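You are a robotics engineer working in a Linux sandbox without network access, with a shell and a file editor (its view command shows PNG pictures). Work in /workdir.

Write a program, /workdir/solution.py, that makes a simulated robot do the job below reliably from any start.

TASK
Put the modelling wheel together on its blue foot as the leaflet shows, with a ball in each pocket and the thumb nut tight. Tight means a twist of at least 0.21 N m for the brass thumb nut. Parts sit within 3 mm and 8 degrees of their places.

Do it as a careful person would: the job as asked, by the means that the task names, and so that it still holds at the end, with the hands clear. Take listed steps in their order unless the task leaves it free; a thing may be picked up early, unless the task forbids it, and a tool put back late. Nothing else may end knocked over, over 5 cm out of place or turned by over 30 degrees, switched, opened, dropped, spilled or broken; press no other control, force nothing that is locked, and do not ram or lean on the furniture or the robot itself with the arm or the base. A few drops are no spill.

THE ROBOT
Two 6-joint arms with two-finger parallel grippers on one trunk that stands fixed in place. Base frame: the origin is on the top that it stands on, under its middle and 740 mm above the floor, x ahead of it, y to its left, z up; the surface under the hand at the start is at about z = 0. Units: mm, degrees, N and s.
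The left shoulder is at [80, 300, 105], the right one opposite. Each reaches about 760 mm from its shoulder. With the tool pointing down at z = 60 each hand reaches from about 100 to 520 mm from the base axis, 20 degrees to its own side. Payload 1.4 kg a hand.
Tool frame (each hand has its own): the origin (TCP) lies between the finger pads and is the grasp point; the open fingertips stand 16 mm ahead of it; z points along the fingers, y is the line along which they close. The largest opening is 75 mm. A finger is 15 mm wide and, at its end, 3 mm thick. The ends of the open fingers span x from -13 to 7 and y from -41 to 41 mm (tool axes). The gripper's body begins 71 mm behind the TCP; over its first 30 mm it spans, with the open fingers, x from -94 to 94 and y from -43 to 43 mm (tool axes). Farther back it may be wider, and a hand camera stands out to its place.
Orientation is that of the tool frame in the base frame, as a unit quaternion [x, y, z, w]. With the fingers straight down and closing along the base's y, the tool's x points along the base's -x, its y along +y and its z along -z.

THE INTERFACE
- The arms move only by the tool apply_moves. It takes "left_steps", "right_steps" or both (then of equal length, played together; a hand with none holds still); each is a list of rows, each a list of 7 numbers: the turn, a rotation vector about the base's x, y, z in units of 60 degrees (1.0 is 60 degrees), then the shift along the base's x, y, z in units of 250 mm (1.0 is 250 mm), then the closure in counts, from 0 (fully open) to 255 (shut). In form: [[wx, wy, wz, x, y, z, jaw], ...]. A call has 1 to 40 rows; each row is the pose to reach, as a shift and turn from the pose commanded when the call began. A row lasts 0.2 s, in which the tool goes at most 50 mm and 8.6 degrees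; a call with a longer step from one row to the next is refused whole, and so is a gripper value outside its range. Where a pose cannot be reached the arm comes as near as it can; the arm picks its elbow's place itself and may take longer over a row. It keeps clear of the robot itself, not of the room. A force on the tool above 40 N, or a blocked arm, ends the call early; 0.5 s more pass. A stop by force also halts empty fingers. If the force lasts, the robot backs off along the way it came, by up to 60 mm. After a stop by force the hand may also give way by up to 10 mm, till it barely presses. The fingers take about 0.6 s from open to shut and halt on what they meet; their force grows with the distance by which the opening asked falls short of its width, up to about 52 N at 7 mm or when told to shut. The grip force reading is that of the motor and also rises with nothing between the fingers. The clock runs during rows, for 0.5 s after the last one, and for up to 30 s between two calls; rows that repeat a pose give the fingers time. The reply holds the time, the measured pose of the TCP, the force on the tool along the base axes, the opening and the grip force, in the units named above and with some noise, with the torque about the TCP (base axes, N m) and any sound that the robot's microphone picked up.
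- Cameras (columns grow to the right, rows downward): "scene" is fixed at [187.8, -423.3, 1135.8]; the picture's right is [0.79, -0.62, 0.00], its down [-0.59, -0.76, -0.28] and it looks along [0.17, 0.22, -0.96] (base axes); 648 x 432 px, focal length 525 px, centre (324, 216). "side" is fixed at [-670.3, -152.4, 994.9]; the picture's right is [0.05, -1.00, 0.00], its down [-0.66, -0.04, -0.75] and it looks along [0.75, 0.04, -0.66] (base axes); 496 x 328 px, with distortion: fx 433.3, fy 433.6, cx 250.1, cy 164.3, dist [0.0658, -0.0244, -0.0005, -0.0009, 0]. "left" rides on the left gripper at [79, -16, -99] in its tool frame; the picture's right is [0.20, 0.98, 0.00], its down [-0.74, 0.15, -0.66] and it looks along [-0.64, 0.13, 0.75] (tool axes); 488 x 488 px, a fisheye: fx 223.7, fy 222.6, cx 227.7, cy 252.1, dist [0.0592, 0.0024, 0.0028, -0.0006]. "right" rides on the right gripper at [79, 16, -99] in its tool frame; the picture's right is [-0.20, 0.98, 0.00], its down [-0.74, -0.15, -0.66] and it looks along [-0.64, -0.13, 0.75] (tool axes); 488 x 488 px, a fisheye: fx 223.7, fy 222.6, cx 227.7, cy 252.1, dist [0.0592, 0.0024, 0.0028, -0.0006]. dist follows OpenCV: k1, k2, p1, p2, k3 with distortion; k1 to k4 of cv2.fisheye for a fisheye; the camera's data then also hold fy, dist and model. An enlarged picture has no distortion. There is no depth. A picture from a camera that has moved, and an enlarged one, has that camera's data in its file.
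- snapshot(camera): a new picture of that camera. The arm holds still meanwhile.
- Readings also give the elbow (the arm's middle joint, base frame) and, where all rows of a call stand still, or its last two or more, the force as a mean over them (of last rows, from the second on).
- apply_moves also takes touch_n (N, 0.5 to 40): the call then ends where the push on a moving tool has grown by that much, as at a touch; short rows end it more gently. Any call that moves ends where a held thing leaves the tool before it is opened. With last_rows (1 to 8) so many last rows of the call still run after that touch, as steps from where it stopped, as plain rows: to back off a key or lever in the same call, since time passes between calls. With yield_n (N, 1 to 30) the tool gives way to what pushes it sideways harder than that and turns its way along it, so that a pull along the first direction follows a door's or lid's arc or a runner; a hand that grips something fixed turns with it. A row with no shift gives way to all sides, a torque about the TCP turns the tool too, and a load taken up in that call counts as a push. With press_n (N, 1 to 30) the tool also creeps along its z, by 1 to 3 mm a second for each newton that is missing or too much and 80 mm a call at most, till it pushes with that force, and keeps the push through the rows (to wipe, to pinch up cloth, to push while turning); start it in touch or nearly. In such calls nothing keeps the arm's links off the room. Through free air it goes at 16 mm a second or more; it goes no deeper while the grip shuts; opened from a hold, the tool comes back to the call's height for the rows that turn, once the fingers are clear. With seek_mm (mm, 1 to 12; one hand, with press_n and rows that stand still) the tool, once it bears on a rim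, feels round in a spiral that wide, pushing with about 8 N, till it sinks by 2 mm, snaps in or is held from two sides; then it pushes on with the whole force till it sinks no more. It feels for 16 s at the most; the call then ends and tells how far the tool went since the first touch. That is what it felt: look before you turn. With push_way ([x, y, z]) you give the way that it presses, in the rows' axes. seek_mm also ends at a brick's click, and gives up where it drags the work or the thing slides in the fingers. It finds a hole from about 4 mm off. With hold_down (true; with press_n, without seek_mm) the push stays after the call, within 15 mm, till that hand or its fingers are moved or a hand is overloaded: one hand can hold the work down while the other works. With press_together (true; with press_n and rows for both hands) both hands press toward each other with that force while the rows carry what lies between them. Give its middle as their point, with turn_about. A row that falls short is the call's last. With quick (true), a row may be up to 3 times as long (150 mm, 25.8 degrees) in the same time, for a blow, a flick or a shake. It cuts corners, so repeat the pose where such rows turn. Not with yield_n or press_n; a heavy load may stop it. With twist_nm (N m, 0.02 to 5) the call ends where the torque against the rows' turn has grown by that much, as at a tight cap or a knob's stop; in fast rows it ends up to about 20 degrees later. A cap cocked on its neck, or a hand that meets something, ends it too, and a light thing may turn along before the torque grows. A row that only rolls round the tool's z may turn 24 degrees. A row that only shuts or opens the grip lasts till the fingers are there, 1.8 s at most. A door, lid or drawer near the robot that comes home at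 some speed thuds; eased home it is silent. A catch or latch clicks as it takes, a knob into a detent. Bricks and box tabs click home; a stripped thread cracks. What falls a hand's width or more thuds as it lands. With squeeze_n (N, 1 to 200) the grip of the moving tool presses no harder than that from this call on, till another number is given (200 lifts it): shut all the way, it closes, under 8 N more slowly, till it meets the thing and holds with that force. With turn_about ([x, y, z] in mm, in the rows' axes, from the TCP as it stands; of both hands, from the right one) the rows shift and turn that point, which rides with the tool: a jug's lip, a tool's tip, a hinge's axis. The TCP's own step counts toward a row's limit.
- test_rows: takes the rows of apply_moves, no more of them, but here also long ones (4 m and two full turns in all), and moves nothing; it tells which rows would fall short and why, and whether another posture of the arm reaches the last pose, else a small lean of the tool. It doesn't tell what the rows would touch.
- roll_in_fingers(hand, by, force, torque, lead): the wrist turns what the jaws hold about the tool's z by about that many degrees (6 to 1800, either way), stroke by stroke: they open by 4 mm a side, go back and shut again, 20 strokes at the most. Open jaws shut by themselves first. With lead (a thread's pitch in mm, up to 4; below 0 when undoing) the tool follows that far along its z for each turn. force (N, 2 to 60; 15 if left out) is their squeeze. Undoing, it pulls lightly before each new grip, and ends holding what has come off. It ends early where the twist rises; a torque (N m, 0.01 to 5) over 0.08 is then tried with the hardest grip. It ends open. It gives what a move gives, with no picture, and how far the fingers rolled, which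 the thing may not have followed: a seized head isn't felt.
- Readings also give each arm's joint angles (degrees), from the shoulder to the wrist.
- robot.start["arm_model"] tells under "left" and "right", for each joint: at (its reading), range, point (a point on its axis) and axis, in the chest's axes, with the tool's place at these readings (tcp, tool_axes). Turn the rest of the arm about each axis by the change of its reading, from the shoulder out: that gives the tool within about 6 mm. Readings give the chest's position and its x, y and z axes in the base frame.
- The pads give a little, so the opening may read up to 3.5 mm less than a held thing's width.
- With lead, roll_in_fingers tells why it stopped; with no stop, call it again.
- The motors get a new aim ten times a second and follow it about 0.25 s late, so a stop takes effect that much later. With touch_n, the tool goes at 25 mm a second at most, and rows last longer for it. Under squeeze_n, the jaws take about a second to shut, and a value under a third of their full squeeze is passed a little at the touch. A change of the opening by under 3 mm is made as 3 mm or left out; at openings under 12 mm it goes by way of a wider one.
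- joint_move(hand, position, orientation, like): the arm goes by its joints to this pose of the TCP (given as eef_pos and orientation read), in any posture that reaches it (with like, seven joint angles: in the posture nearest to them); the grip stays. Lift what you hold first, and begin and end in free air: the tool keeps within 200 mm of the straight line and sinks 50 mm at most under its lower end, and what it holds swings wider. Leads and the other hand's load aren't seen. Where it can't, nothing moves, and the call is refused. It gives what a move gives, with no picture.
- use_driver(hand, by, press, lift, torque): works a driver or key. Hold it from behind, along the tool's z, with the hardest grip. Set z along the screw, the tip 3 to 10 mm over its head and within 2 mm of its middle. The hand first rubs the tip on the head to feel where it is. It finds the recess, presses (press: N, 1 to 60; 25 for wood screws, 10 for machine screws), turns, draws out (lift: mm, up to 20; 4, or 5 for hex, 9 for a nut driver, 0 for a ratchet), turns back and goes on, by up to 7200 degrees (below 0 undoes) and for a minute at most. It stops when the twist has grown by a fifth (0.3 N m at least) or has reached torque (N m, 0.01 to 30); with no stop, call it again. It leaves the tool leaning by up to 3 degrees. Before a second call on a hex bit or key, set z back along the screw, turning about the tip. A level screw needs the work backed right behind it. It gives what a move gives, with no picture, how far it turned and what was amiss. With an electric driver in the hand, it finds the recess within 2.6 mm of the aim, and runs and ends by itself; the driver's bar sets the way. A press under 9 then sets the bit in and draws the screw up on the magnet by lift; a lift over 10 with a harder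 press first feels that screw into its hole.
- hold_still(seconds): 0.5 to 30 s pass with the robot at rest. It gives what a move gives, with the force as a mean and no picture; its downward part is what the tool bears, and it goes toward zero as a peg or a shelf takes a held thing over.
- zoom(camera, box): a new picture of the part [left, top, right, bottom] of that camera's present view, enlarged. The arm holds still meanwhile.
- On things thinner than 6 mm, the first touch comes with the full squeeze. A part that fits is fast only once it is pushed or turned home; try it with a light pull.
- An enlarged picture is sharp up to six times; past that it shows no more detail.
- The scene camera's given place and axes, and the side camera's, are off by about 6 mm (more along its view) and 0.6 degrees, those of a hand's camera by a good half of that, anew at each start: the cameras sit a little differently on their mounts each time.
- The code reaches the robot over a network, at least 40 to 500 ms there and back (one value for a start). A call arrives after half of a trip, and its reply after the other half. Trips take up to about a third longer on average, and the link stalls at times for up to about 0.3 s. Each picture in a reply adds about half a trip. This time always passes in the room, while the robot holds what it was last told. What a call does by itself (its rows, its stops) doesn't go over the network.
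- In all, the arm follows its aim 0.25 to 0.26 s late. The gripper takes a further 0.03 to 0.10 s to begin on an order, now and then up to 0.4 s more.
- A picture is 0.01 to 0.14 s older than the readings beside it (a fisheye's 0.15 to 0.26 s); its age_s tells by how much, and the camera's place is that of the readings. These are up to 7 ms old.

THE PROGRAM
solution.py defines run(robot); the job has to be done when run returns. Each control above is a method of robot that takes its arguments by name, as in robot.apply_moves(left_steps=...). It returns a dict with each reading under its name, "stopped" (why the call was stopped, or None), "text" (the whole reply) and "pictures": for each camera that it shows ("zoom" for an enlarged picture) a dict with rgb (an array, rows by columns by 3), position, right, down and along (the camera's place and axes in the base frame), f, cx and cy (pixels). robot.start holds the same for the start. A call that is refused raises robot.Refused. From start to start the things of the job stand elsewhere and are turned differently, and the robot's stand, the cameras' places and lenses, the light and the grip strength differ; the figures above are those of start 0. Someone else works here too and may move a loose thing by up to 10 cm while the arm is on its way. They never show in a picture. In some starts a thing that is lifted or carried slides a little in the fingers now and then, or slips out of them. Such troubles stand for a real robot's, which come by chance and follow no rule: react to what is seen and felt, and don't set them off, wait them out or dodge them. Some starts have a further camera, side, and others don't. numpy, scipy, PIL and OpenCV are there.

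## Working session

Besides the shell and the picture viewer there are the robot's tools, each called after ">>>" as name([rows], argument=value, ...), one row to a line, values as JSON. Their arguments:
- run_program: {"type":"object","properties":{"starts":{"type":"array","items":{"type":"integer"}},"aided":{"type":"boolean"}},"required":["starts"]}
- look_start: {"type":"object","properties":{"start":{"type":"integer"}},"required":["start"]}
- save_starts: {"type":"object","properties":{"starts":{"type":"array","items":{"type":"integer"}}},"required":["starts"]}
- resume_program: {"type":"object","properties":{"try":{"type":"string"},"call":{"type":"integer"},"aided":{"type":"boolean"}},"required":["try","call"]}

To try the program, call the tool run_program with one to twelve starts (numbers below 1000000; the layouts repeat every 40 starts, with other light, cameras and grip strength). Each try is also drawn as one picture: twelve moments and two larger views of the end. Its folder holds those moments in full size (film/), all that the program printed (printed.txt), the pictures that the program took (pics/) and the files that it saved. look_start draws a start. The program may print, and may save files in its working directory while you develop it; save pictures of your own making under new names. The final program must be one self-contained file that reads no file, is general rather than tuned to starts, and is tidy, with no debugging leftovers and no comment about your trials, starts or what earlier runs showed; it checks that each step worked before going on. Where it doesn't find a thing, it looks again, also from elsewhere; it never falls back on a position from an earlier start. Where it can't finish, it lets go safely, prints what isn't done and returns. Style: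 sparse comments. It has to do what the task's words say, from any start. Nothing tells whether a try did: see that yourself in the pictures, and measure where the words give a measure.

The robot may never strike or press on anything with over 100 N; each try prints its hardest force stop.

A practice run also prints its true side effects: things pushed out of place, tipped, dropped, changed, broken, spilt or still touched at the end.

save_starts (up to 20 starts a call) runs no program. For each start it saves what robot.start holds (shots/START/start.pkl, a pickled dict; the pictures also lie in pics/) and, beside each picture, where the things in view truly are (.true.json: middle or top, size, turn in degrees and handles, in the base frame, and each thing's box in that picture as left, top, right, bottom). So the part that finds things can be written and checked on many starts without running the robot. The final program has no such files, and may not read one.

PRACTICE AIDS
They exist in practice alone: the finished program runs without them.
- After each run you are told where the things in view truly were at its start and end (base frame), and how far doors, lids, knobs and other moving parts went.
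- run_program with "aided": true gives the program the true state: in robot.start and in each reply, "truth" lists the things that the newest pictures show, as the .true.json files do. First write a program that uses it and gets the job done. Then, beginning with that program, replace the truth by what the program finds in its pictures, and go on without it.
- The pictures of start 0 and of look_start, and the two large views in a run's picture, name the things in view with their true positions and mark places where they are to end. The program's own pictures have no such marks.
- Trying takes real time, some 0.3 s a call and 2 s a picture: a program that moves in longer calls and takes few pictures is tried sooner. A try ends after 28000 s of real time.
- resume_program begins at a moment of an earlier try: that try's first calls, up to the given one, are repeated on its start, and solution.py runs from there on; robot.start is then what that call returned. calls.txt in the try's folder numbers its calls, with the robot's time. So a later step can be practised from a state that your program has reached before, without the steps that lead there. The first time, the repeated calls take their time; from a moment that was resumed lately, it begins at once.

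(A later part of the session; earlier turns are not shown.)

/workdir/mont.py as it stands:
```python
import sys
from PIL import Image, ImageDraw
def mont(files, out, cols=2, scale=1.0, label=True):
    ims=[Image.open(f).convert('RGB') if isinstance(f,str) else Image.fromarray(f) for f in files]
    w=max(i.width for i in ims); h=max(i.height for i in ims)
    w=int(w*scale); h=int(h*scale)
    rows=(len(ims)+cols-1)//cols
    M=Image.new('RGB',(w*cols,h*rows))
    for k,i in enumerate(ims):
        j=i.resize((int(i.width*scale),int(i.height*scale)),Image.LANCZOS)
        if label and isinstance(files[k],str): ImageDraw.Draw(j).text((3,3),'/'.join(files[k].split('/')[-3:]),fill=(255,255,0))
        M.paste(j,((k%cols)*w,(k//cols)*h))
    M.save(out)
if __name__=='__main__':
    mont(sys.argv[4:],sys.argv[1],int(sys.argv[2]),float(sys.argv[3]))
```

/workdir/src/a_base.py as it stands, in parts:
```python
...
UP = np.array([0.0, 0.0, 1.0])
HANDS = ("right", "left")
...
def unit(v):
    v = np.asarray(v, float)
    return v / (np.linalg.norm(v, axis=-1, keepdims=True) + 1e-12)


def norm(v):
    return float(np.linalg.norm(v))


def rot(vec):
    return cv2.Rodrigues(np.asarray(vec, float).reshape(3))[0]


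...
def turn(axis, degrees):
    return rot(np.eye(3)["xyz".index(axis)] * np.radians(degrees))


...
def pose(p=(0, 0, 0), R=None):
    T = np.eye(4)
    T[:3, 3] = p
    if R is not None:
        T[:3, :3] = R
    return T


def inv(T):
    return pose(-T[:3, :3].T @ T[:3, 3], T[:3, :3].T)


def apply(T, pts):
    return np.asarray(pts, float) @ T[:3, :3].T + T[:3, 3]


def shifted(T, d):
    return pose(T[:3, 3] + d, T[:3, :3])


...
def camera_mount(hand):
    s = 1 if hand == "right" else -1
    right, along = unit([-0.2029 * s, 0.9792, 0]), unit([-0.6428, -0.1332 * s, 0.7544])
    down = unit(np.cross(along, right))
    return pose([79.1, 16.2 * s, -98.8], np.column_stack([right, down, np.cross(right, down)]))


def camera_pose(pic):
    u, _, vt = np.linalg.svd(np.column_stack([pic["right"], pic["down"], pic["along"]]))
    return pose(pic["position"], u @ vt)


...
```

View /workdir/tmp/a.png

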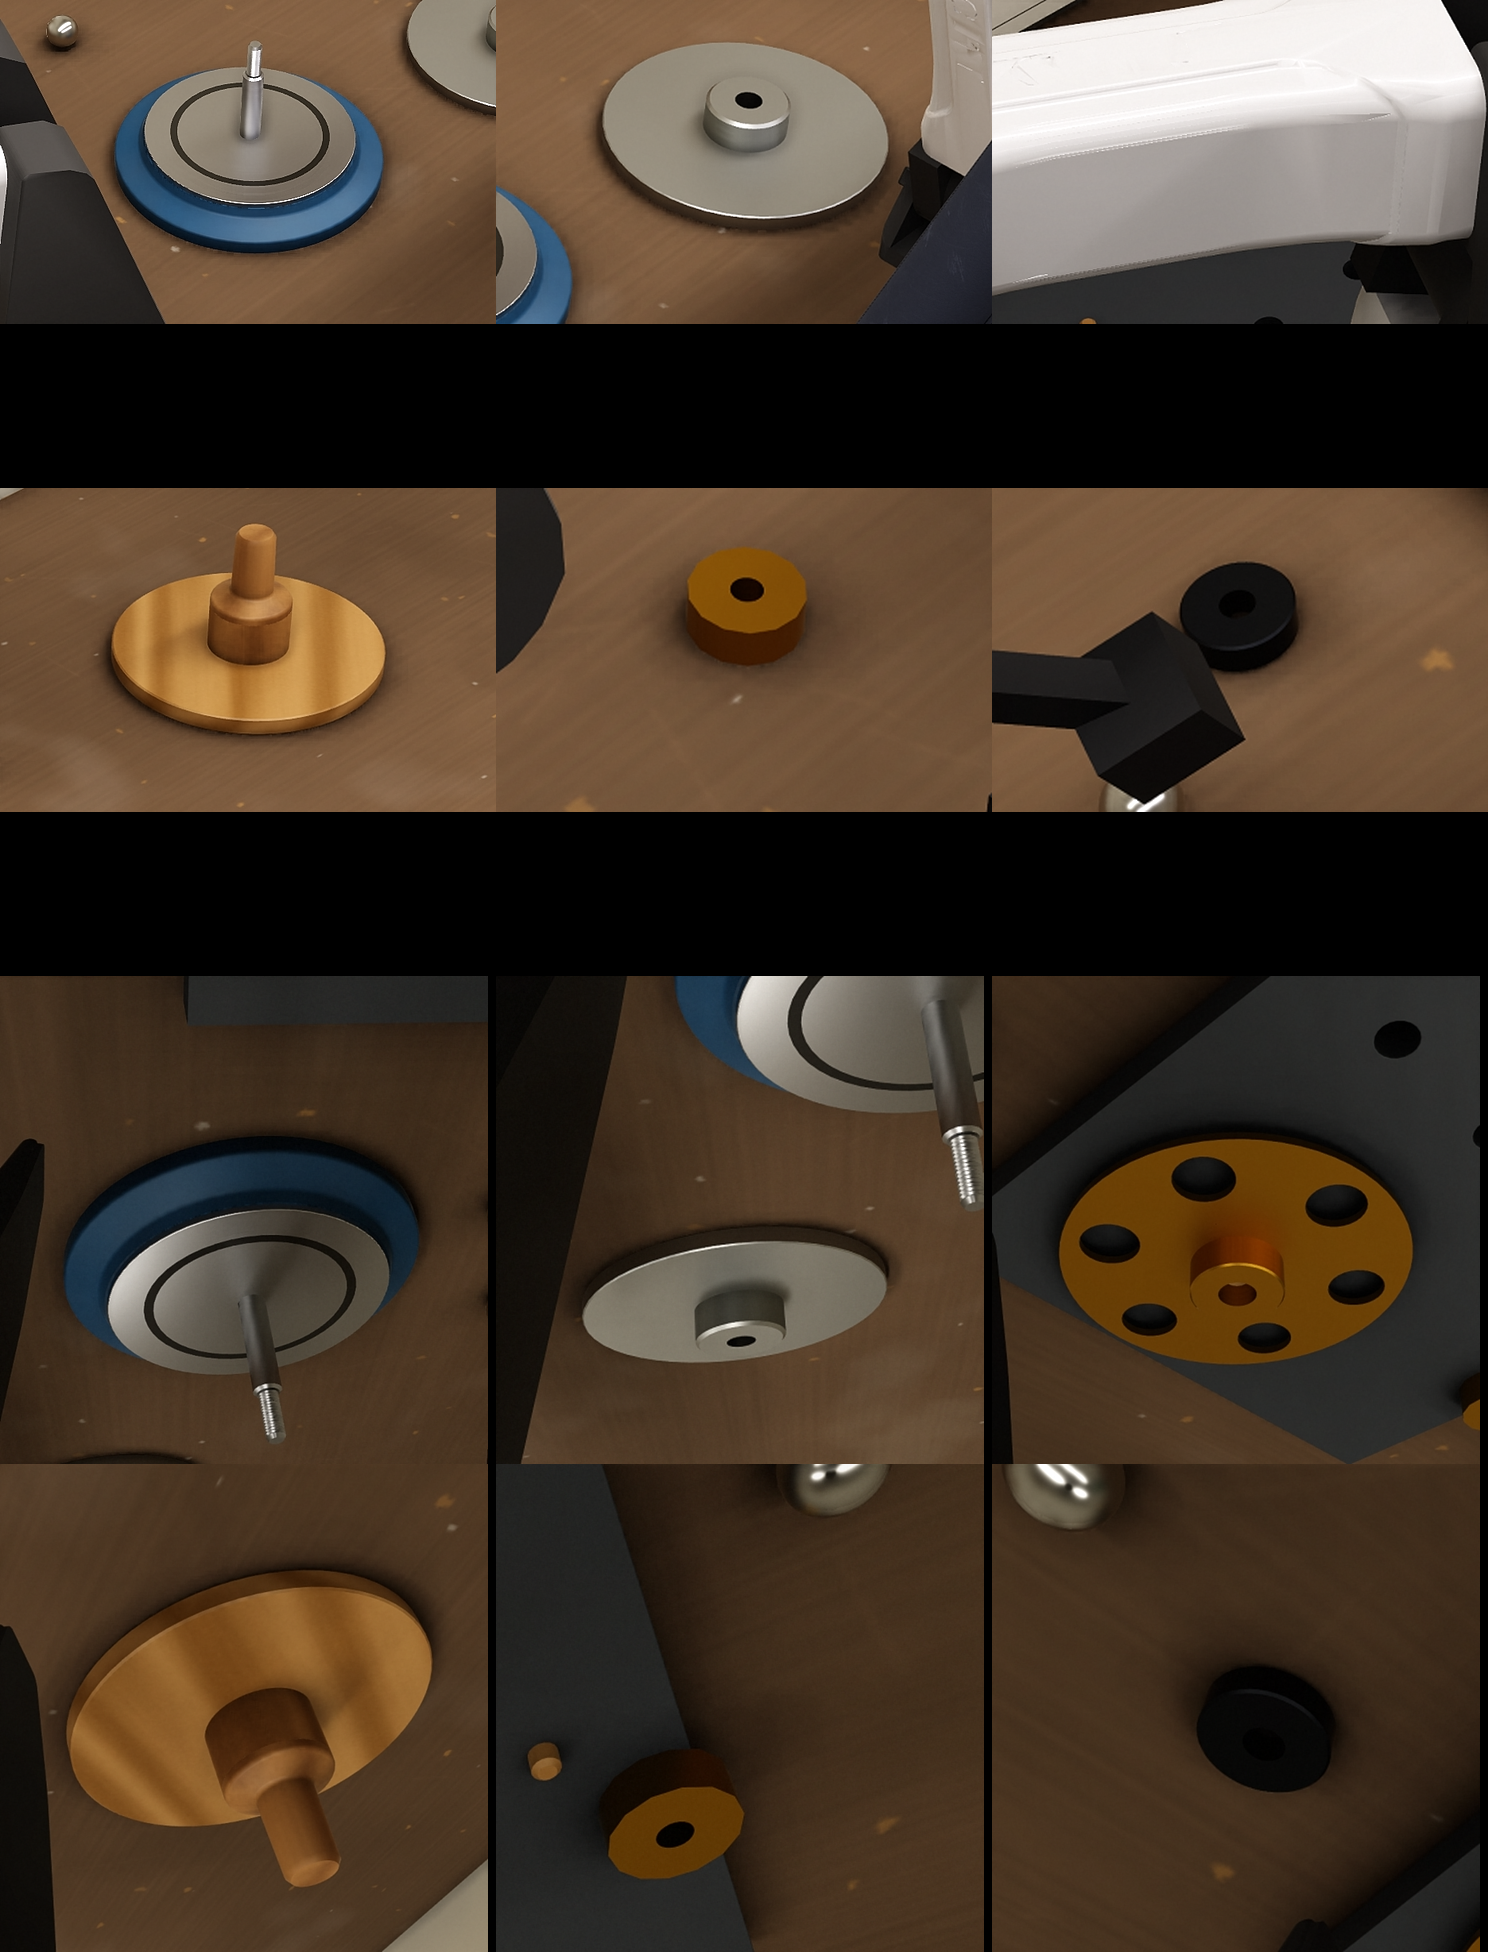

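```bash
cd /workdir; cat > exp/vis0.py <<'EOF'
exec(open('/workdir/src/a_base.py').read())
import pickle
np.set_printoptions(precision=2,suppress=True,linewidth=200)
class View:
    def __init__(s,pic,C=None):
        s.rgb=pic['rgb']; s.f=pic['f']; s.c=np.array([pic['cx'],pic['cy']])-0.5
        s.C=camera_pose(pic) if C is None else C
        s.img=cv2.GaussianBlur(s.rgb.astype(np.float32),(0,0),0.8); s.size=np.array(s.rgb.shape[1::-1])
    def px(s,X):
        Y=(X-s.C[:3,3])@s.C[:3,:3]
        return s.f*Y[...,:2]/np.maximum(Y[...,2:],1)+s.c
    def at(s,img,uv):
        uv=uv.astype(np.float32); sh=uv.shape[:-1]; u=uv.reshape(sh[0],-1,2)
        o=cv2.remap(img,u[...,0],u[...,1],cv2.INTER_LINEAR,borderMode=cv2.BORDER_REPLICATE)
        return o.reshape(sh+img.shape[2:])
    def field(s,spread):
        g=np.log(cv2.GaussianBlur(s.img,(0,0),1.0)+15)
        gx=cv2.Sobel(g,-1,1,0)/8; gy=cv2.Sobel(g,-1,0,1)/8
        a=(gx*gx-gy*gy).sum(2); b=(2*gx*gy).sum(2); m=np.hypot(a,b)
        F=np.dstack([a,b])/(m+0.03**2)[...,None]
        F=cv2.GaussianBlur(F,(0,0),spread); F[[0,-1]]=0; F[:,[0,-1]]=0
        return F
def hidden(P,eye,solids):
    d=eye-P; out=np.zeros(len(P),bool); dz=np.where(np.abs(d[:,2])<1e-6,1e-6,d[:,2])
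    tc=-(P[:,:2]*d[:,:2]).sum(1)/((d[:,:2]**2).sum(1)+1e-9)
    for r,z0,z1 in solids:
        ta,tb=(z0+.1-P[:,2])/dz,(z1-.1-P[:,2])/dz
        lo,hi=np.maximum(np.minimum(ta,tb),0),np.minimum(np.maximum(ta,tb),1)
        t=np.clip(tc,lo,hi)
        out|=(hi>lo)&(np.linalg.norm(P[:,:2]+t[:,None]*d[:,:2],axis=1)<r-.1)
    return out
def outline(S,eye):
    P=[];Tn=[];G=[]
    for g,(r,z,n,*c) in enumerate(S['rims']):
        a=np.arange(n)*2*np.pi/n; c=c or [0,0]
        P.append(np.column_stack([c[0]+r*np.cos(a),c[1]+r*np.sin(a),0*a+z])); Tn.append(np.column_stack([-np.sin(a),np.cos(a),0*a])); G+=[g]*n
    for g,(r,z0,z1,n) in enumerate(S['sides']):
        d=norm(eye[:2])
        if d<1.5*r: continue
        for sg in (1,-1):
            a=np.arctan2(eye[1],eye[0])+sg*np.arccos(r/d); z=np.linspace(z0,z1,n)
            P.append(np.column_stack([0*z+r*np.cos(a),0*z+r*np.sin(a),z])); Tn.append(np.tile(UP,(n,1))); G+=[len(S['rims'])+g]*n
    P=np.vstack(P);Tn=np.vstack(Tn);G=np.array(G); k=~hidden(P,eye,S['solids'])
    return P[k],Tn[k],G[k]
def model(v,S,T):
    P,Tn,G=outline(S,apply(inv(T),v.C[:3,3])); X=apply(T,P); uv=v.px(X)
    t=unit(v.px(X+.1*Tn@T[:3,:3].T)-uv); n=np.column_stack([t[:,1],-t[:,0]])
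    return X,uv,n,G
def measure(v,uv,n,reach):
    s=np.arange(-reach-2,reach+2.01,.5); t=np.column_stack([-n[:,1],n[:,0]])
    pr=sum(v.at(v.img,uv[:,None]+s[None,:,None]*n[:,None]+k*t[:,None]) for k in (-1.5,0,1.5))/3
    g=np.linalg.norm(pr[:,2:]-pr[:,:-2],axis=2); s=s[1:-1]
    pk=(g[:,1:-1]>=g[:,:-2])&(g[:,1:-1]>g[:,2:])&(g[:,1:-1]>1.5)
    sc=pk*np.sqrt(g[:,1:-1])*np.exp(-.5*(s[1:-1]/(.6*reach))**2)
    i=sc.argmax(1)+1; r=np.arange(len(i)); a,b,c=g[r,i-1],g[r,i],g[r,i+1]
    return s[i]+.25*(a-c)/np.minimum(a-2*b+c,-1e-6)*(sc.max(1)>0), b*(sc.max(1)>0)
def jac(v,X,n,T):
    Y=apply(inv(v.C),X); g=np.column_stack([n,-(n*Y[:,:2]).sum(1)/Y[:,2]])*(v.f/Y[:,2:])@v.C[:3,:3].T
    return np.hstack([g,np.cross(X-T[:3,3],g)])
def refine(v,S,T,reaches=(12,8,8,5,5,3,3,2,2),sig=(20,20,20,.05,.05,.3)):
    for reach in reaches:
        X,uv,n,G=model(v,S,T); k=np.all((uv>3)&(uv<v.size-4),1); N=len(X)
        if k.sum()<20: return T,0,None
        X,uv,n,G=X[k],uv[k],n[k],G[k]
        e,st=measure(v,uv,n,reach); J=jac(v,X,n,T); d=np.zeros(6); w0=st/(st+4)
        for it in range(5):
            c=reach*(.5 if it<2 else .25); w=w0/(1+((e-J@d)/c)**2)**2/c**2
            H=J.T@(J*w[:,None]); d=np.linalg.solve(H+np.diag(1/np.square(sig))*20,J.T@(w*e))
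        T=pose(T[:3,3]+d[:3],rot(d[3:])@T[:3,:3])
    r=e-J@d
    return T,((np.abs(r)<1)&(st>0)).sum()/N,dict(X=X,uv=uv,n=n,G=G,e=e,r=r,w=w,J=J,H=H,st=st)
def search(v,S,T,span=40,spins=(0,),top=4):
    F=v.field(3.5); out=[]
    step=max(3.5*norm(T[:3,3]-v.C[:3,3])/v.f,span/40); a=np.arange(-span,span+.01,step); D=np.dstack([*np.meshgrid(a,a),np.zeros((len(a),len(a)))]).reshape(-1,3)
    for dz in (-15,0,15):
      for sp in spins:
        T1=shifted(T@pose(R=turn('z',sp)),[0,0,dz]); X,uv,n,G=model(v,S,T1); X=X[::2];n=n[::2]
        f=v.at(F,v.px(X[None]+D[:,None])); sc=(f[...,0]*(n[:,0]**2-n[:,1]**2)+f[...,1]*2*n[:,0]*n[:,1]).mean(1).reshape(len(a),-1)
        for i in np.flatnonzero(sc==ndimage.maximum_filter(sc,3)): out.append((sc.ravel()[i],shifted(T1,D[i])))
    out.sort(key=lambda t:-t[0])
    return max((refine(v,S,t) for _,t in out[:top]),key=lambda r:r[1])
def draw(v,S,T,gain=1):
    im=np.clip(v.rgb*float(gain),0,255).astype(np.uint8); X,uv,n,G=model(v,S,T)
    for u in np.round(uv).astype(int):
        if 0<=u[0]<v.size[0] and 0<=u[1]<v.size[1]: im[u[1],u[0]]=(255,0,255)
    return im
SH=dict(
 foot=dict(rims=[(62,22,90),(46,22,70),(42,22,70),(78,6,60),(3.3,88,12)],sides=[(6,26,64,14),(4,68,86,8)],solids=[(78,0,6),(62,0,22),(6,0,66),(3.3,0,88)]),
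 plate=dict(rims=[(68,8,100),(6.5,24,24),(20,23,40)],sides=[(20,10,22,6)],solids=[(68,0,8),(20,0,23)]),
 cage=dict(rims=[(58.5,4,100),(6.5,19,24),(15,18.5,30)]+[(10.5,4,24,44*np.cos(a),44*np.sin(a)) for a in np.arange(6)*np.pi/3],sides=[(15,6,17,5)],solids=[(58.5,0,4),(15,0,18.5)]),
 top=dict(rims=[(90,12,120),(27,12,50),(12,94,20)],sides=[(27,14,42,10),(13,55,90,14)],solids=[(90,0,12),(27,0,45),(12,0,94)]),
 nut=dict(rims=[(15.3,12,70),(4.2,12,30),(15.3,0,40)],sides=[(15.3,1,11,6)],solids=[(15.3,0,12)]),
 collar=dict(rims=[(14,8.5,70),(4.4,9,30),(14,.5,40)],sides=[(14,1,8,6)],solids=[(14,.5,8.5)]),
)
EOF
cat > exp/an1.py <<'EOF'
exec(open('/workdir/exp/vis0.py').read())
from mont import mont
res={}
for s in (6,7,9):
    log,tr=pickle.load(open(f'runs/004_start{s}/log.pkl','rb')); P={t['name'].split()[-1]:t for t in tr}
    for i,e in enumerate(log):
        n=e['tag'][1]; t=P[n]
        if t['tilt']: continue
        v=View(e['pic']); T=pose([*t['centre'][:2],t['foot_top_z'][0]])
        T2,q,inf=search(v,SH[n],T,spins=(0,15,30,45) if n=='cage' else (0,))
        res[s,i]=(n,T2,q)
pickle.dump(res,open('tmp/fit1.pkl','wb'))
for n in SH: print(n,np.percentile([r[2] for r in res.values() if r[0]==n],[10,30,50,70,90,100]))
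EOF
time PYTHONPATH=. python3 exp/an1.py
```

```text
Traceback (most recent call last):
  File "/workdir/exp/an1.py", line 1, in <module>
    exec(open('/workdir/exp/vis0.py').read())
    ~~~~^^^^^^^^^^^^^^^^^^^^^^^^^^^^^^^^^^^^^
  File "<string>", line 1, in <module>
  File "<string>", line 1, in <module>
ModuleNotFoundError: No module named 'cv2'

real	0m0.068s
user	0m0.044s
sys	0m0.017s
```

```bash
cd /workdir; sed -i '1i import sys; sys.path.insert(0,"/workdir")' exp/vis0.py; time python3 exp/an1.py
cat > exp/an2.py <<'EOF'
exec(open('/workdir/exp/vis0.py').read())
from mont import mont
res=pickle.load(open('tmp/fit1.pkl','rb')); L={s:pickle.load(open(f'runs/004_start{s}/log.pkl','rb'))[0] for s in (6,7,9)}
ims=[]
for n in SH:
    c=sorted([(r[2],k) for k,r in res.items() if r[0]==n and L[k[0]][k[1]]['cam'] in HANDS],reverse=True)
    k=c[1][1]; ims.append(draw(View(L[k[0]][k[1]]['pic']),SH[n],res[k][1],1.4))
mont(ims,'tmp/a.png',3,1)
EOF
python3 exp/an2.py
```

```text
foot [0.49 0.56 0.62 0.69 0.75 0.91]
plate [0.2  0.77 0.86 0.9  0.95 0.99]
cage [0.27 0.38 0.52 0.55 0.59 0.69]
top [0.28 0.4  0.55 0.78 0.84 0.91]
nut [0.78 0.85 0.89 0.92 0.96 0.98]
collar [0.86 0.9  0.91 0.92 0.94 0.97]
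real	1m27.841s
user	1m25.416s
sys	0m5.404s
```

View /workdir/tmp/a.png

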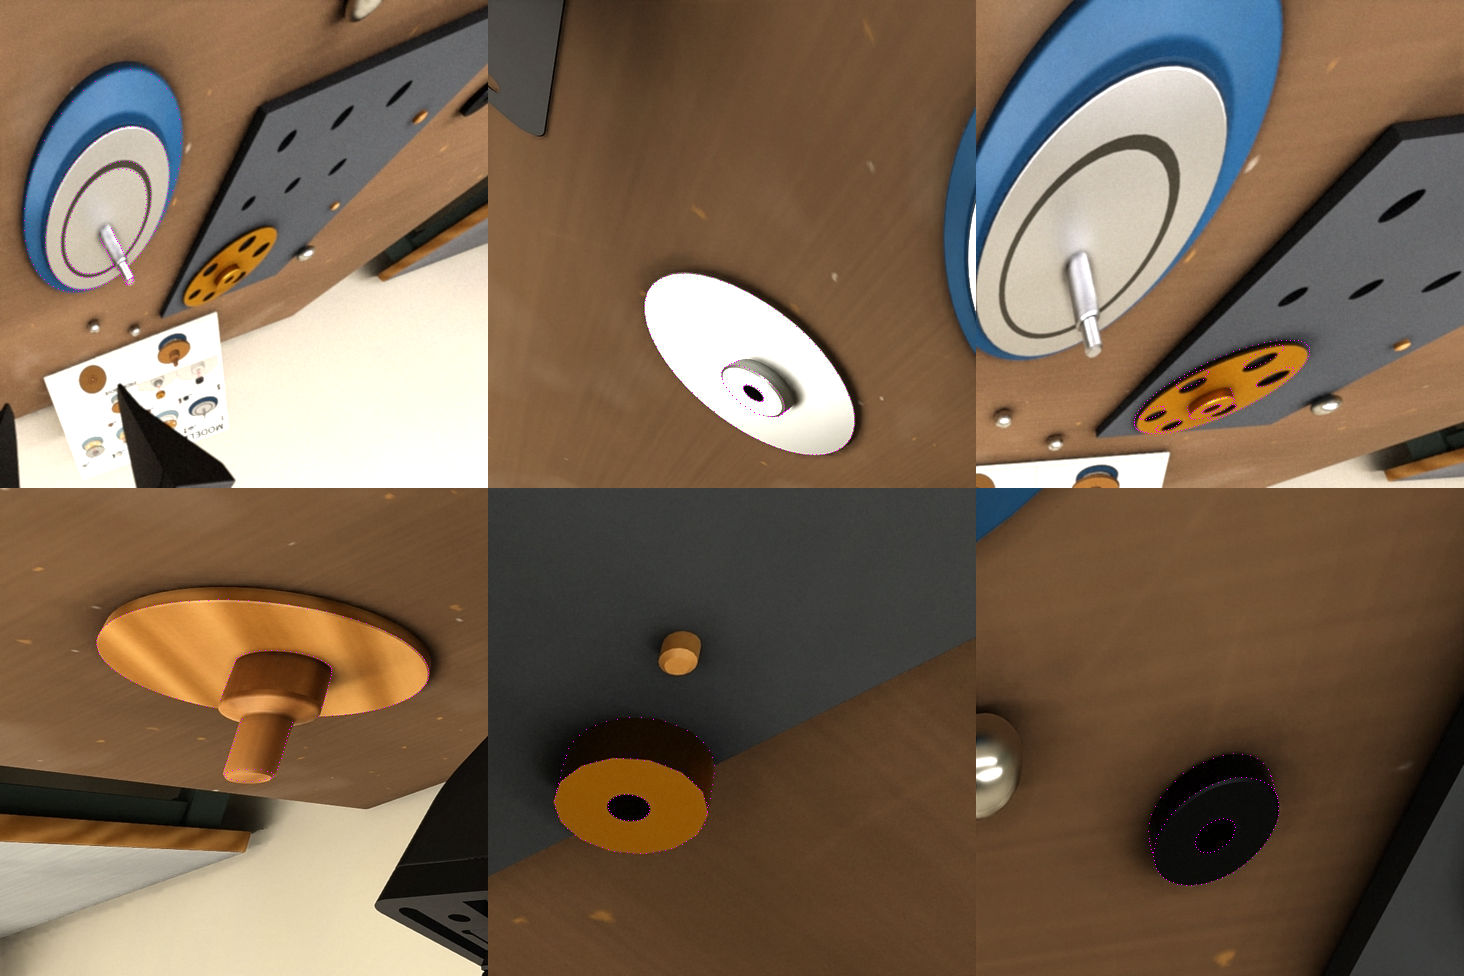

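```bash
cd /workdir; cat > exp/an3.py <<'EOF'
exec(open('/workdir/exp/vis0.py').read())
from mont import mont
res=pickle.load(open('tmp/fit1.pkl','rb')); L={s:pickle.load(open(f'runs/004_start{s}/log.pkl','rb'))[0] for s in (6,7,9)}
def mk(n,d):
    if n=='foot': return dict(rims=[(62,22,90),(d[0],d[2],70),(d[1],d[2],70),(d[3],d[4],60),(d[5],d[6],16)],sides=[(d[7],26,60,14),(d[8],70,84,8)],solids=[(d[3],0,d[4]),(62,0,min(22,d[2])),(d[7],0,66),(d[5],0,d[6])])
    if n=='plate': return dict(rims=[(68,8,100),(d[0],d[1],24),(d[2],d[3],40),(68,d[5],60)],sides=[(d[4],10,22,6)],solids=[(68,d[5],8),(min(d[2],d[4]),0,min(d[3],d[1]))])
    if n=='cage': return dict(rims=[(58.5,4,100),(d[0],d[1],24),(d[2],d[3],30),(58.5,d[7],50)]+[(d[5],4,24,d[6]*np.cos(a),d[6]*np.sin(a)) for a in np.arange(6)*np.pi/3],sides=[(d[4],6,17,5)],solids=[(58.5,d[7],4),(min(d[2],d[4]),0,min(d[3],d[1]))])
    if n=='top': return dict(rims=[(90,12,120),(d[0],12,50),(d[1],d[2],20),(90,d[5],60)],sides=[(d[3],14,38,10),(d[4],58,88,14)],solids=[(90,d[5],12),(min(d[0],d[3]),0,45),(min(d[1],d[4]),0,d[2])])
    if n=='nut': return dict(rims=[(15.3,12,70),(d[0],12,30),(15.3,d[1],40)],sides=[(15.3,1,11,6)],solids=[(15.3,d[1],12)])
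    if n=='collar': return dict(rims=[(14,8.5,70),(d[0],d[1],30),(14,d[2],40)],sides=[(14,1,8,6)],solids=[(14,d[2],min(8.5,d[1]))])
D=dict(foot=[46,42,22,78,6,3.3,88,6,4],plate=[6.5,24,20,23,20,0],cage=[6.5,19,15,18.5,15,10.5,44,0],top=[27,12,94,27,13,0],nut=[4.2,0],collar=[4.4,9,.5])
maps=[]
for n in D:
    c=[(k,View(L[k[0]][k[1]]['pic']),r[1],r[2]) for k,r in res.items() if r[0]==n]
    med=np.median([x[3] for x in c]); c=[x for x in c if x[3]>.75*med]
    c.sort(key=lambda x:-x[1].f/norm(x[1].C[:3,3]-x[2][:3,3])); c=c[:36]
    V=[x[1] for x in c]; Ts=[x[2] for x in c]; d=np.array(D[n],float)
    for reach in (10,10,8,8,6,6,5,4,4,3,3,3,2,2):
        A=np.eye(len(d))*1e-2; b=np.zeros(len(d)); qs=[]
        for i,v in enumerate(V):
            S=mk(n,d); Ts[i],q,I=refine(v,S,Ts[i],(reach,reach)); qs.append(q)
            if I is None: continue
            Pl=apply(inv(Ts[i]),I['X']); g=I['J'][:,:3]@Ts[i][:3,:3]; K=np.zeros((len(g),len(d)))
            def tab(S): return np.array([(r[0],r[1],*(r[3:] or (0,0))) for r in S['rims']]+[(s[0],0,0,0) for s in S['sides']])
            t0=tab(S)[I['G']]; rad=unit(Pl[:,:2]-t0[:,2:])
            for j in range(len(d)):
                dt=(tab(mk(n,d+np.eye(len(d))[j]*.01))[I['G']]-t0)*100
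                K[:,j]=(g[:,:2]*(rad*dt[:,:1]+dt[:,2:])).sum(1)+g[:,2]*dt[:,1]
            W=I['w'][:,None]; J=I['J']; Kp=K-J@np.linalg.solve(I['H']+np.eye(6)*1e-3,J.T@(K*W))
            A+=Kp.T@(Kp*W); b+=Kp.T@(I['w']*I['r'])
        d+=np.linalg.solve(A,b)
    print(n,d,np.median(qs))
    R=dict(foot=82,plate=72,cage=62,top=94,nut=18,collar=18)[n]; Z=dict(foot=94,plate=28,cage=24,top=100,nut=15,collar=14)[n]; st=max(R,Z+6)/480
    rr,zz=np.meshgrid(np.arange(0,R,st),np.arange(Z,-6,-st)); acc=0
    for v,T,q in zip(V,Ts,qs):
        if q<np.median(qs): continue
        F=v.field(.3)
        for a in np.arange(24)*np.pi/12:
            X=apply(T,np.dstack([rr*np.cos(a),rr*np.sin(a),zz])); uv=v.px(X); t=unit(v.px(X+.1*T[:3,:3]@[-np.sin(a),np.cos(a),0])-uv); nn=np.dstack([t[...,1],-t[...,0]])
            g=np.linalg.norm(v.at(v.img,uv+nn*.5)-v.at(v.img,uv-nn*.5),axis=2)-2*np.linalg.norm(v.at(v.img,uv+t*.5)-v.at(v.img,uv-t*.5),axis=2)
            acc=acc+np.sqrt(np.maximum(g,0))
    im=np.dstack([(acc/acc.max())**.9*255]*3).astype(np.uint8)
    for r in range(0,R,10): im[-8:,int(r/st)]=(255,0,0); im[::12,int(r/st)]=(255,0,0)
    for z in range(0,Z,10): im[int((Z-z)/st),::12]=(255,0,0)
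    maps.append(im)
mont(maps,'tmp/a.png',3,1)
EOF
time python3 exp/an3.py
```

```text
foot [46.74 42.75 22.38 78.9   8.07  2.97 89.43  6.    3.49] 0.95256804214223
plate [ 6.2  24.65 19.46 22.62 20.06 -0.55] 0.8300570319136027
cage [ 6.22 15.7  14.88 15.67 15.59  9.67 42.88  4.  ] 0.9288018433179723
top [26.21 10.98 95.85 26.9  13.35  2.1 ] 0.876646576924465
nut [ 4.22 -0.09] 0.8943381180223285
collar [4.45 9.16 0.52] 0.9060150375939849
real	1m20.035s
user	1m22.491s
sys	0m3.407s
```

View /workdir/tmp/a.png

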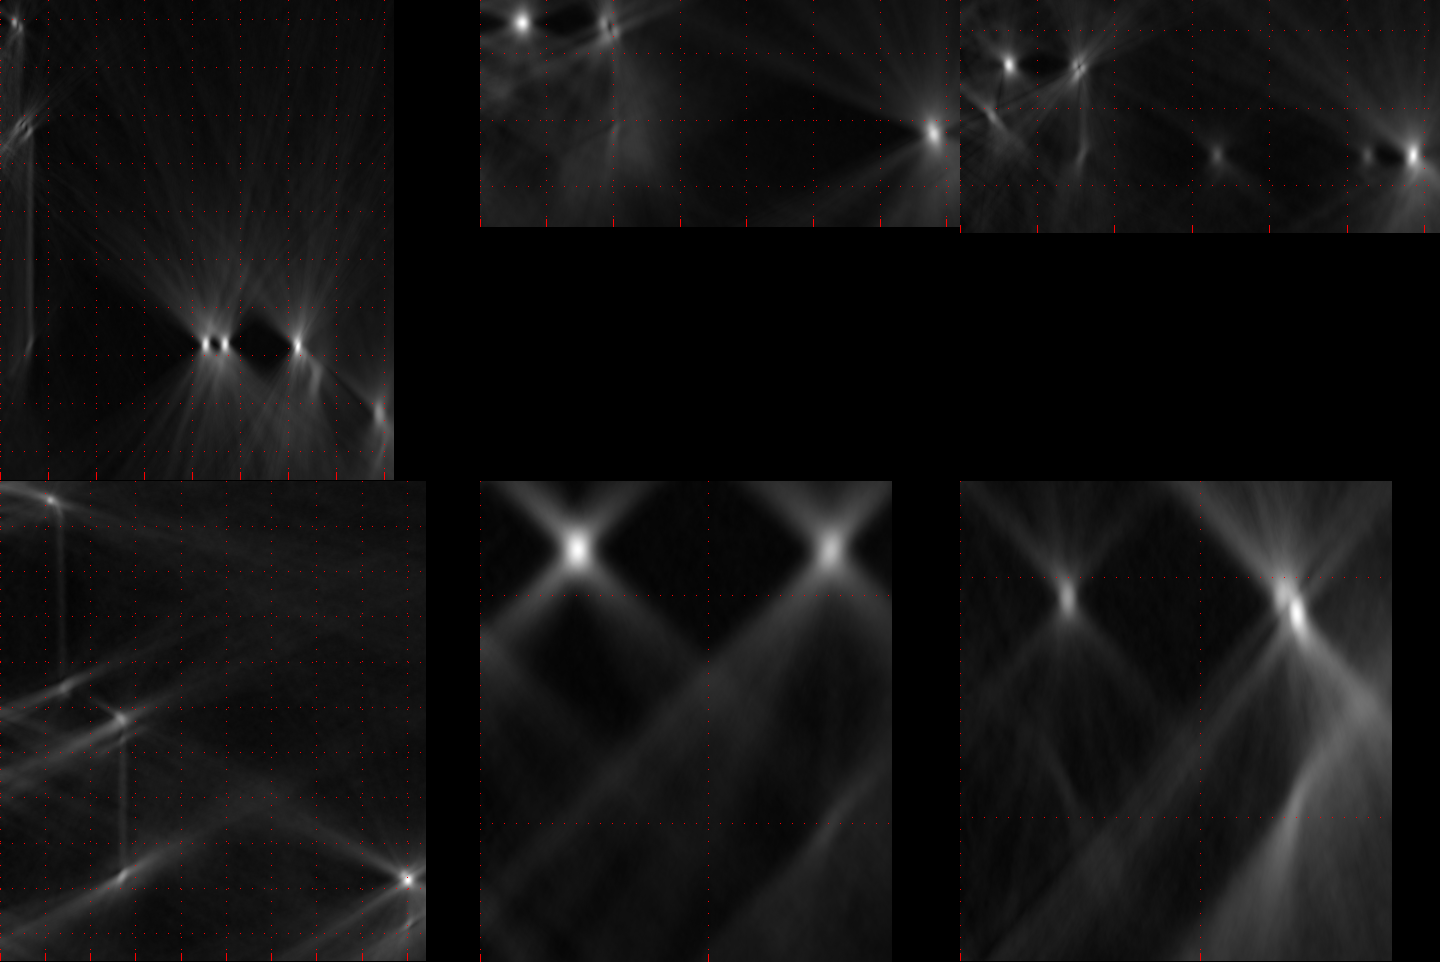

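```bash
cd /workdir
cat >> exp/vis0.py <<'EOF'
SH=dict(
 foot=dict(rims=[(61,21.7,90),(46,22.1,70),(42,22.1,70),(77.6,8,50),(2.9,88,12)],sides=[(5.9,26,62,14),(3.45,70,85,6)],solids=[(77.6,0,8),(65,0,18),(61,0,21.7),(5.9,0,67),(2.9,0,88)]),
 plate=dict(rims=[(67.7,7.5,100),(6.2,24,24),(19.6,23,30)],sides=[(20,10,21,5)],solids=[(67.7,0,7.5),(19.6,0,23)]),
 cage=dict(rims=[(60,7,100),(6.4,19,24),(15.6,18.7,24)]+[(9.93,7,24,44*np.cos(a),44*np.sin(a)) for a in np.arange(6)*np.pi/3],sides=[(16,9,17,4)],solids=[(60,4,7),(15.6,0,18.7)]),
 top=dict(rims=[(89.7,11.5,120),(26.8,12,50),(11,95,20)],sides=[(26.8,14,42,10),(13.3,58,88,14)],solids=[(89.7,0,11.5),(26.8,0,47),(13,0,92),(11,0,95)]),
 nut=dict(rims=[(15.3,12,70),(4.22,12,30),(15.3,0,40)],sides=[(15.3,1,11,6)],solids=[(15.3,0,12)]),
 collar=dict(rims=[(14,8.4,70),(4.45,9,30),(14,.5,40)],sides=[(14,1,8,6)],solids=[(14,.5,8.4)]),
)
EOF
cat > exp/an4.py <<'EOF'
exec(open('/workdir/exp/vis0.py').read())
res=pickle.load(open('tmp/fit1.pkl','rb')); out={}
for s in (6,7,9):
    log,tr=pickle.load(open(f'runs/004_start{s}/log.pkl','rb')); P={t['name'].split()[-1]:t for t in tr}
    obs=[]
    for i,e in enumerate(log):
        if (s,i) not in res: continue
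        n,T,q=res[s,i]; v=View(e['pic']); T,q,I=refine(v,SH[n],T,(3,2,2))
        if q<.7: continue
        w,U=np.linalg.eigh(I['H']/20); w=np.maximum(w,0)
        H=U@np.diag(w)@U.T; fl=np.diag(np.square([.15,.15,.4,.003,.003,.01]))*(1 if n in('foot','cage') else 4 if n in('plate','top') else 9)
        H=np.linalg.inv(np.linalg.inv(H+np.eye(6)*1e-6)+fl)
        obs.append(dict(k=(e['tag'][0],e['cam']),n=n,C=v.C,T=T,L=np.linalg.cholesky((H+H.T)/2).T,e=e))
    ks=sorted({o['k'] for o in obs if sum(p['k']==o['k'] and p['n'] not in('nut','collar') for p in obs)>=2 or o['n']=='cage'}); obs=[o for o in obs if o['k'] in ks]
    ns=sorted({o['n'] for o in obs})
    sp0=[np.arctan2(o['T'][1,0],o['T'][0,0]) for o in obs if o['n']=='cage'][0]
    def cam(x,k,C): d=x[3*len(ns)+1+6*ks.index(k):][:6]; return pose(C[:3,3]+d[:3],rot(d[3:]/100)@C[:3,:3])
    def f(x):
        r=[]
        for j,n in enumerate(ns): r+=[x[3*j]/.3,x[3*j+1]/.3,x[3*j+2]/(.05 if n=='foot' else .3)]
        for o in obs:
            j=ns.index(o['n']); t=P[o['n']]; p=np.array([*t['centre'][:2],t['foot_top_z'][0]])+x[3*j:3*j+3]
            E=o['C']@inv(cam(x,o['k'],o['C'])); p=apply(E,p); w=np.cross(o['T'][:3,2],E[:3,2])
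            if o['n']=='cage':
                M=o['T'][:3,:3].T@E[:3,:3]@rot([0,0,sp0+x[3*len(ns)]/100]); w=w+o['T'][:3,2]*((np.arctan2(M[1,0],M[0,0])+np.pi/6)%(np.pi/3)-np.pi/6)
            r+=list(o['L']@np.r_[p-o['T'][:3,3],w])
        return np.array(r)
    so=least_squares(f,np.zeros(3*len(ns)+1+6*len(ks)),loss='soft_l1',max_nfev=25); x=so.x
    print(s,ns,x[:3*len(ns)],'rms',np.sqrt(np.mean(so.fun**2)),len(obs),len(ks))
    cov=np.linalg.inv(so.jac.T@so.jac); out[s]=[]
    for k in ks:
        o=[o for o in obs if o['k']==k][0]; a=3*len(ns)+1+6*ks.index(k); Jk=so.jac[:,a:a+6]*[1,1,1,100,100,100]
        out[s].append(dict(k=k,read=o['C'],true=cam(x,k,o['C']),H=Jk.T@Jk,cmd=o['e']['cmd'],r=o['e']['read']))
        if k[0]<0: print(k,x[a:a+3],x[a+3:a+6]*.573)
        elif k[0]%6==0:
            Mi=inv(camera_mount(k[1])); A=o['C']@Mi; B=out[s][-1]['true']@Mi; print(k,B[:3,3]-A[:3,3],x[a+3:a+6]*.573,np.sqrt(np.diag(cov)[a:a+6]))
pickle.dump(out,open('tmp/cams.pkl','wb'))
EOF
python3 exp/an1.py; time python3 exp/an4.py
```

```text
foot [0.65 0.92 0.95 0.97 0.98 0.99]
plate [0.21 0.7  0.87 0.9  0.93 0.96]
cage [0.26 0.77 0.94 0.96 0.97 1.  ]
top [0.32 0.41 0.52 0.95 0.98 0.99]
nut [0.81 0.85 0.89 0.93 0.95 0.98]
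collar [0.86 0.88 0.91 0.92 0.94 0.97]
6 ['cage', 'collar', 'foot', 'nut', 'plate', 'top'] [-1.78  0.5  -2.21 -0.19  0.06 -0.1  -0.9  -0.33 -0.4  -0.66  0.36  0.02 -0.04 -0.05 -0.02  0.37  0.32 -0.26] rms 21.719395647666914 75 29
(-1, 'scene') [-0.16  0.1   0.1 ] [ 0.58  0.76 -0.24]
(-1, 'side') [ 0.01 -0.01 -0.04] [ 0.35  0.14 -0.  ]
(36, 'left') [-2.51 -3.28  2.39] [-1.17 -0.22 -1.53] [5.18 9.19 4.69 0.49 1.59 0.93]
(42, 'left') [-0.18 -2.86  1.24] [-0.75 -0.32 -0.84] [5.92 2.93 5.76 0.48 2.16 1.63]
7 ['cage', 'collar', 'foot', 'plate', 'top'] [ 4.25 -4.41  4.93  0.24 -0.32 -0.07 -1.29  0.44  1.27 -0.78  0.51 -0.07 -2.46 -3.6  -0.15] rms 12.713988856791115 81 39
(-1, 'scene') [-0.08  0.01  0.49] [-0.03 -0.49 -0.38]
(-1, 'side') [ 0.01 -0.04 -0.  ] [ 0.15 -0.14 -0.14]
(0, 'right') [ 0.3  -0.08 -0.39] [-0.4  -0.44  0.54] [4.61 3.29 1.74 1.51 0.68 1.74]
(18, 'right') [ 0.02 -0.71 -0.98] [-1.01 -0.08  0.52] [4.14 3.7  1.55 0.72 0.41 2.01]
(24, 'right') [-0.27  1.28 -0.58] [-1.16 -0.05  0.92] [3.9  5.7  3.32 0.98 0.42 1.89]
(30, 'right') [-0.86  0.96 -0.92] [-0.56  0.3   1.22] [2.68 2.3  1.17 0.33 0.29 1.45]
(42, 'left') [ 0.01  6.83 -3.07] [2.33 0.65 1.42] [24.67 69.74 30.98 11.94 10.15 12.3 ]
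9 ['cage', 'collar', 'foot', 'nut', 'plate', 'top'] [ 2.38 -2.52  5.6  -0.12  0.05  0.21 -0.19  2.62  0.01  0.39 -0.43  0.21 -0.17  0.63 -0.3  -2.4  -0.49 -1.42] rms 5.616628141036251 107 41
(-1, 'scene') [ 0.15 -0.    0.26] [-0.84 -0.4  -0.89]
(-1, 'side') [ 0.02 -0.03 -0.04] [ 0.28  0.25 -0.02]
(0, 'right') [ 0.46 -1.14 -0.26] [-0.87 -0.56  0.41] [2.39 5.84 3.22 2.   0.42 1.25]
(18, 'right') [ 0.16 -1.56 -0.29] [-1.2  -0.09  0.23] [4.38 8.14 5.24 2.68 0.42 2.25]
(24, 'right') [-0.19 -1.78 -1.62] [-0.98  0.42 -0.35] [2.88 6.14 4.06 2.41 0.87 1.51]
(36, 'left') [ 3.13  4.92 -3.63] [ 2.05 -0.11  1.53] [11.09 15.2  11.78  0.65  2.67  3.49]
(42, 'left') [-0.47  5.72 -3.16] [2.45 0.65 0.71] [2.26 1.69 2.7  0.54 0.85 0.25]
real	1m31.416s
user	1m39.642s
sys	0m0.274s
```

```bash
cd /workdir; python3 - <<'EOF'
s=open('exp/an4.py').read()
s=s.replace("if q<.7: continue","if q<.82: continue")
s=s.replace("so=least_squares(f,np.zeros(3*len(ns)+1+6*len(ks)),loss='soft_l1',max_nfev=25); x=so.x","""x=np.zeros(3*len(ns)+1+6*len(ks)); n0=3*len(ns); own=np.repeat([ks.index(o['k']) for o in obs],6)
    for it in range(25):
        r=f(x); J=np.zeros((len(r),len(x)))
        for j in range(n0+1): J[:,j]=(f(x+1e-4*np.eye(len(x))[j])-r)*1e4
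        for j in range(6):
            d=np.zeros(len(x)); d[n0+1+j::6]=1e-4; J[np.arange(n0,len(r)),n0+1+6*own+j]=((f(x+d)-r)*1e4)[n0:]
        m=np.sqrt((r[n0:].reshape(-1,6)**2).mean(1)); w=np.r_[np.ones(n0)*(100 if it<10 else 1),np.repeat(1/np.sqrt(1+(m/(2 if it>3 else 100))**2),6)]
        x-=np.linalg.solve((J*w[:,None]).T@(J*w[:,None])+1e-3*np.eye(len(x)),J.T@(w*w*r))
    class so: fun=r*w; jac=J*w[:,None]
    print({n:np.percentile([m[i] for i,o in enumerate(obs) if o['n']==n],[50,90]) for n in ns})""")
open('exp/an4.py','w').write(s)
EOF
time python3 exp/an4.py
```

```text
{'cage': array([0.12, 0.24]), 'collar': array([0.17, 0.2 ]), 'foot': array([0.19, 0.32]), 'nut': array([0.21, 0.33]), 'plate': array([0.31, 0.45]), 'top': array([0.42, 0.52])}
6 ['cage', 'collar', 'foot', 'nut', 'plate', 'top'] [-0.15 -0.06  0.2   0.06 -0.09 -0.    0.08 -0.1  -0.01  0.03 -0.03  0.08  0.17  0.13 -0.02 -0.18  0.15 -0.07] rms 0.2697689779061089 71 29
(-1, 'scene') [-1.17 -0.23  2.94] [ 0.66  0.66 -0.39]
(-1, 'side') [ 0.53 -3.48 -0.15] [ 0.42  0.09 -0.1 ]
(36, 'left') [ -3.07 -15.78  -0.5 ] [-0.65 -1.75 -1.95] [0.59 0.47 0.58 0.15 0.22 0.1 ]
(42, 'left') [ 1.49 -9.66 -1.37] [-0.51 -2.23 -2.1 ] [0.74 0.63 0.76 0.2  0.25 0.13]
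{'cage': array([0.11, 0.19]), 'collar': array([0.13, 0.13]), 'foot': array([0.09, 0.27]), 'plate': array([0.18, 0.43]), 'top': array([0.34, 0.39])}
7 ['cage', 'collar', 'foot', 'plate', 'top'] [ 0.04  0.05  0.14 -0.03 -0.02 -0.01  0.18  0.12 -0.01  0.32 -0.26  0.04 -0.51  0.1   0.03] rms 0.2445768922427333 65 32
(-1, 'scene') [2.21 5.15 9.32] [-0.36 -0.26  0.16]
(-1, 'side') [-2.01 -5.09  4.75] [ 0.43 -0.19  0.37]
(18, 'right') [ 2.03  1.07 -3.92] [-1.66  0.04  2.89] [0.86 0.78 0.6  0.28 0.34 0.14]
(24, 'right') [ 1.42  0.46 -2.6 ] [-2.1  -0.13  2.77] [0.67 0.98 1.06 0.18 0.34 0.17]
(30, 'right') [ 1.4   0.3  -1.99] [-0.83  0.27  2.9 ] [0.71 0.62 0.67 0.24 0.29 0.12]
{'cage': array([0.13, 0.21]), 'collar': array([0.12, 0.19]), 'foot': array([0.21, 0.29]), 'nut': array([0.13, 0.18]), 'plate': array([0.32, 0.52]), 'top': array([0.29, 0.45])}
9 ['cage', 'collar', 'foot', 'nut', 'plate', 'top'] [ 0.01 -0.01  0.11 -0.15 -0.14  0.    0.09 -0.1  -0.    0.04 -0.   -0.    0.25  0.    0.02 -0.23  0.25  0.03] rms 0.24233544303578022 101 40
(-1, 'scene') [6.53 4.49 3.74] [-0.92 -0.09 -0.62]
(-1, 'side') [-0.47 -4.12  1.4 ] [0.31 0.41 0.22]
(0, 'right') [ 0.17 -0.07  0.97] [-2.78 -0.63  2.39] [0.75 0.67 0.53 0.25 0.31 0.13]
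(18, 'right') [0.62 0.55 0.82] [-2.88 -0.07  2.2 ] [0.9  0.81 0.66 0.28 0.36 0.14]
(24, 'right') [-0.11  1.15 -1.39] [-3.29  0.08  1.33] [1.46 1.56 1.19 0.36 0.38 0.67]
(36, 'left') [ 5.29 12.64 -8.97] [2.25 0.97 0.85] [0.79 0.8  0.83 0.25 0.28 0.21]
(42, 'left') [-0.22  9.13 -6.63] [1.85 1.34 0.91] [0.84 0.92 0.92 0.27 0.27 0.21]
real	0m11.424s
user	0m17.875s
sys	0m0.543s
```

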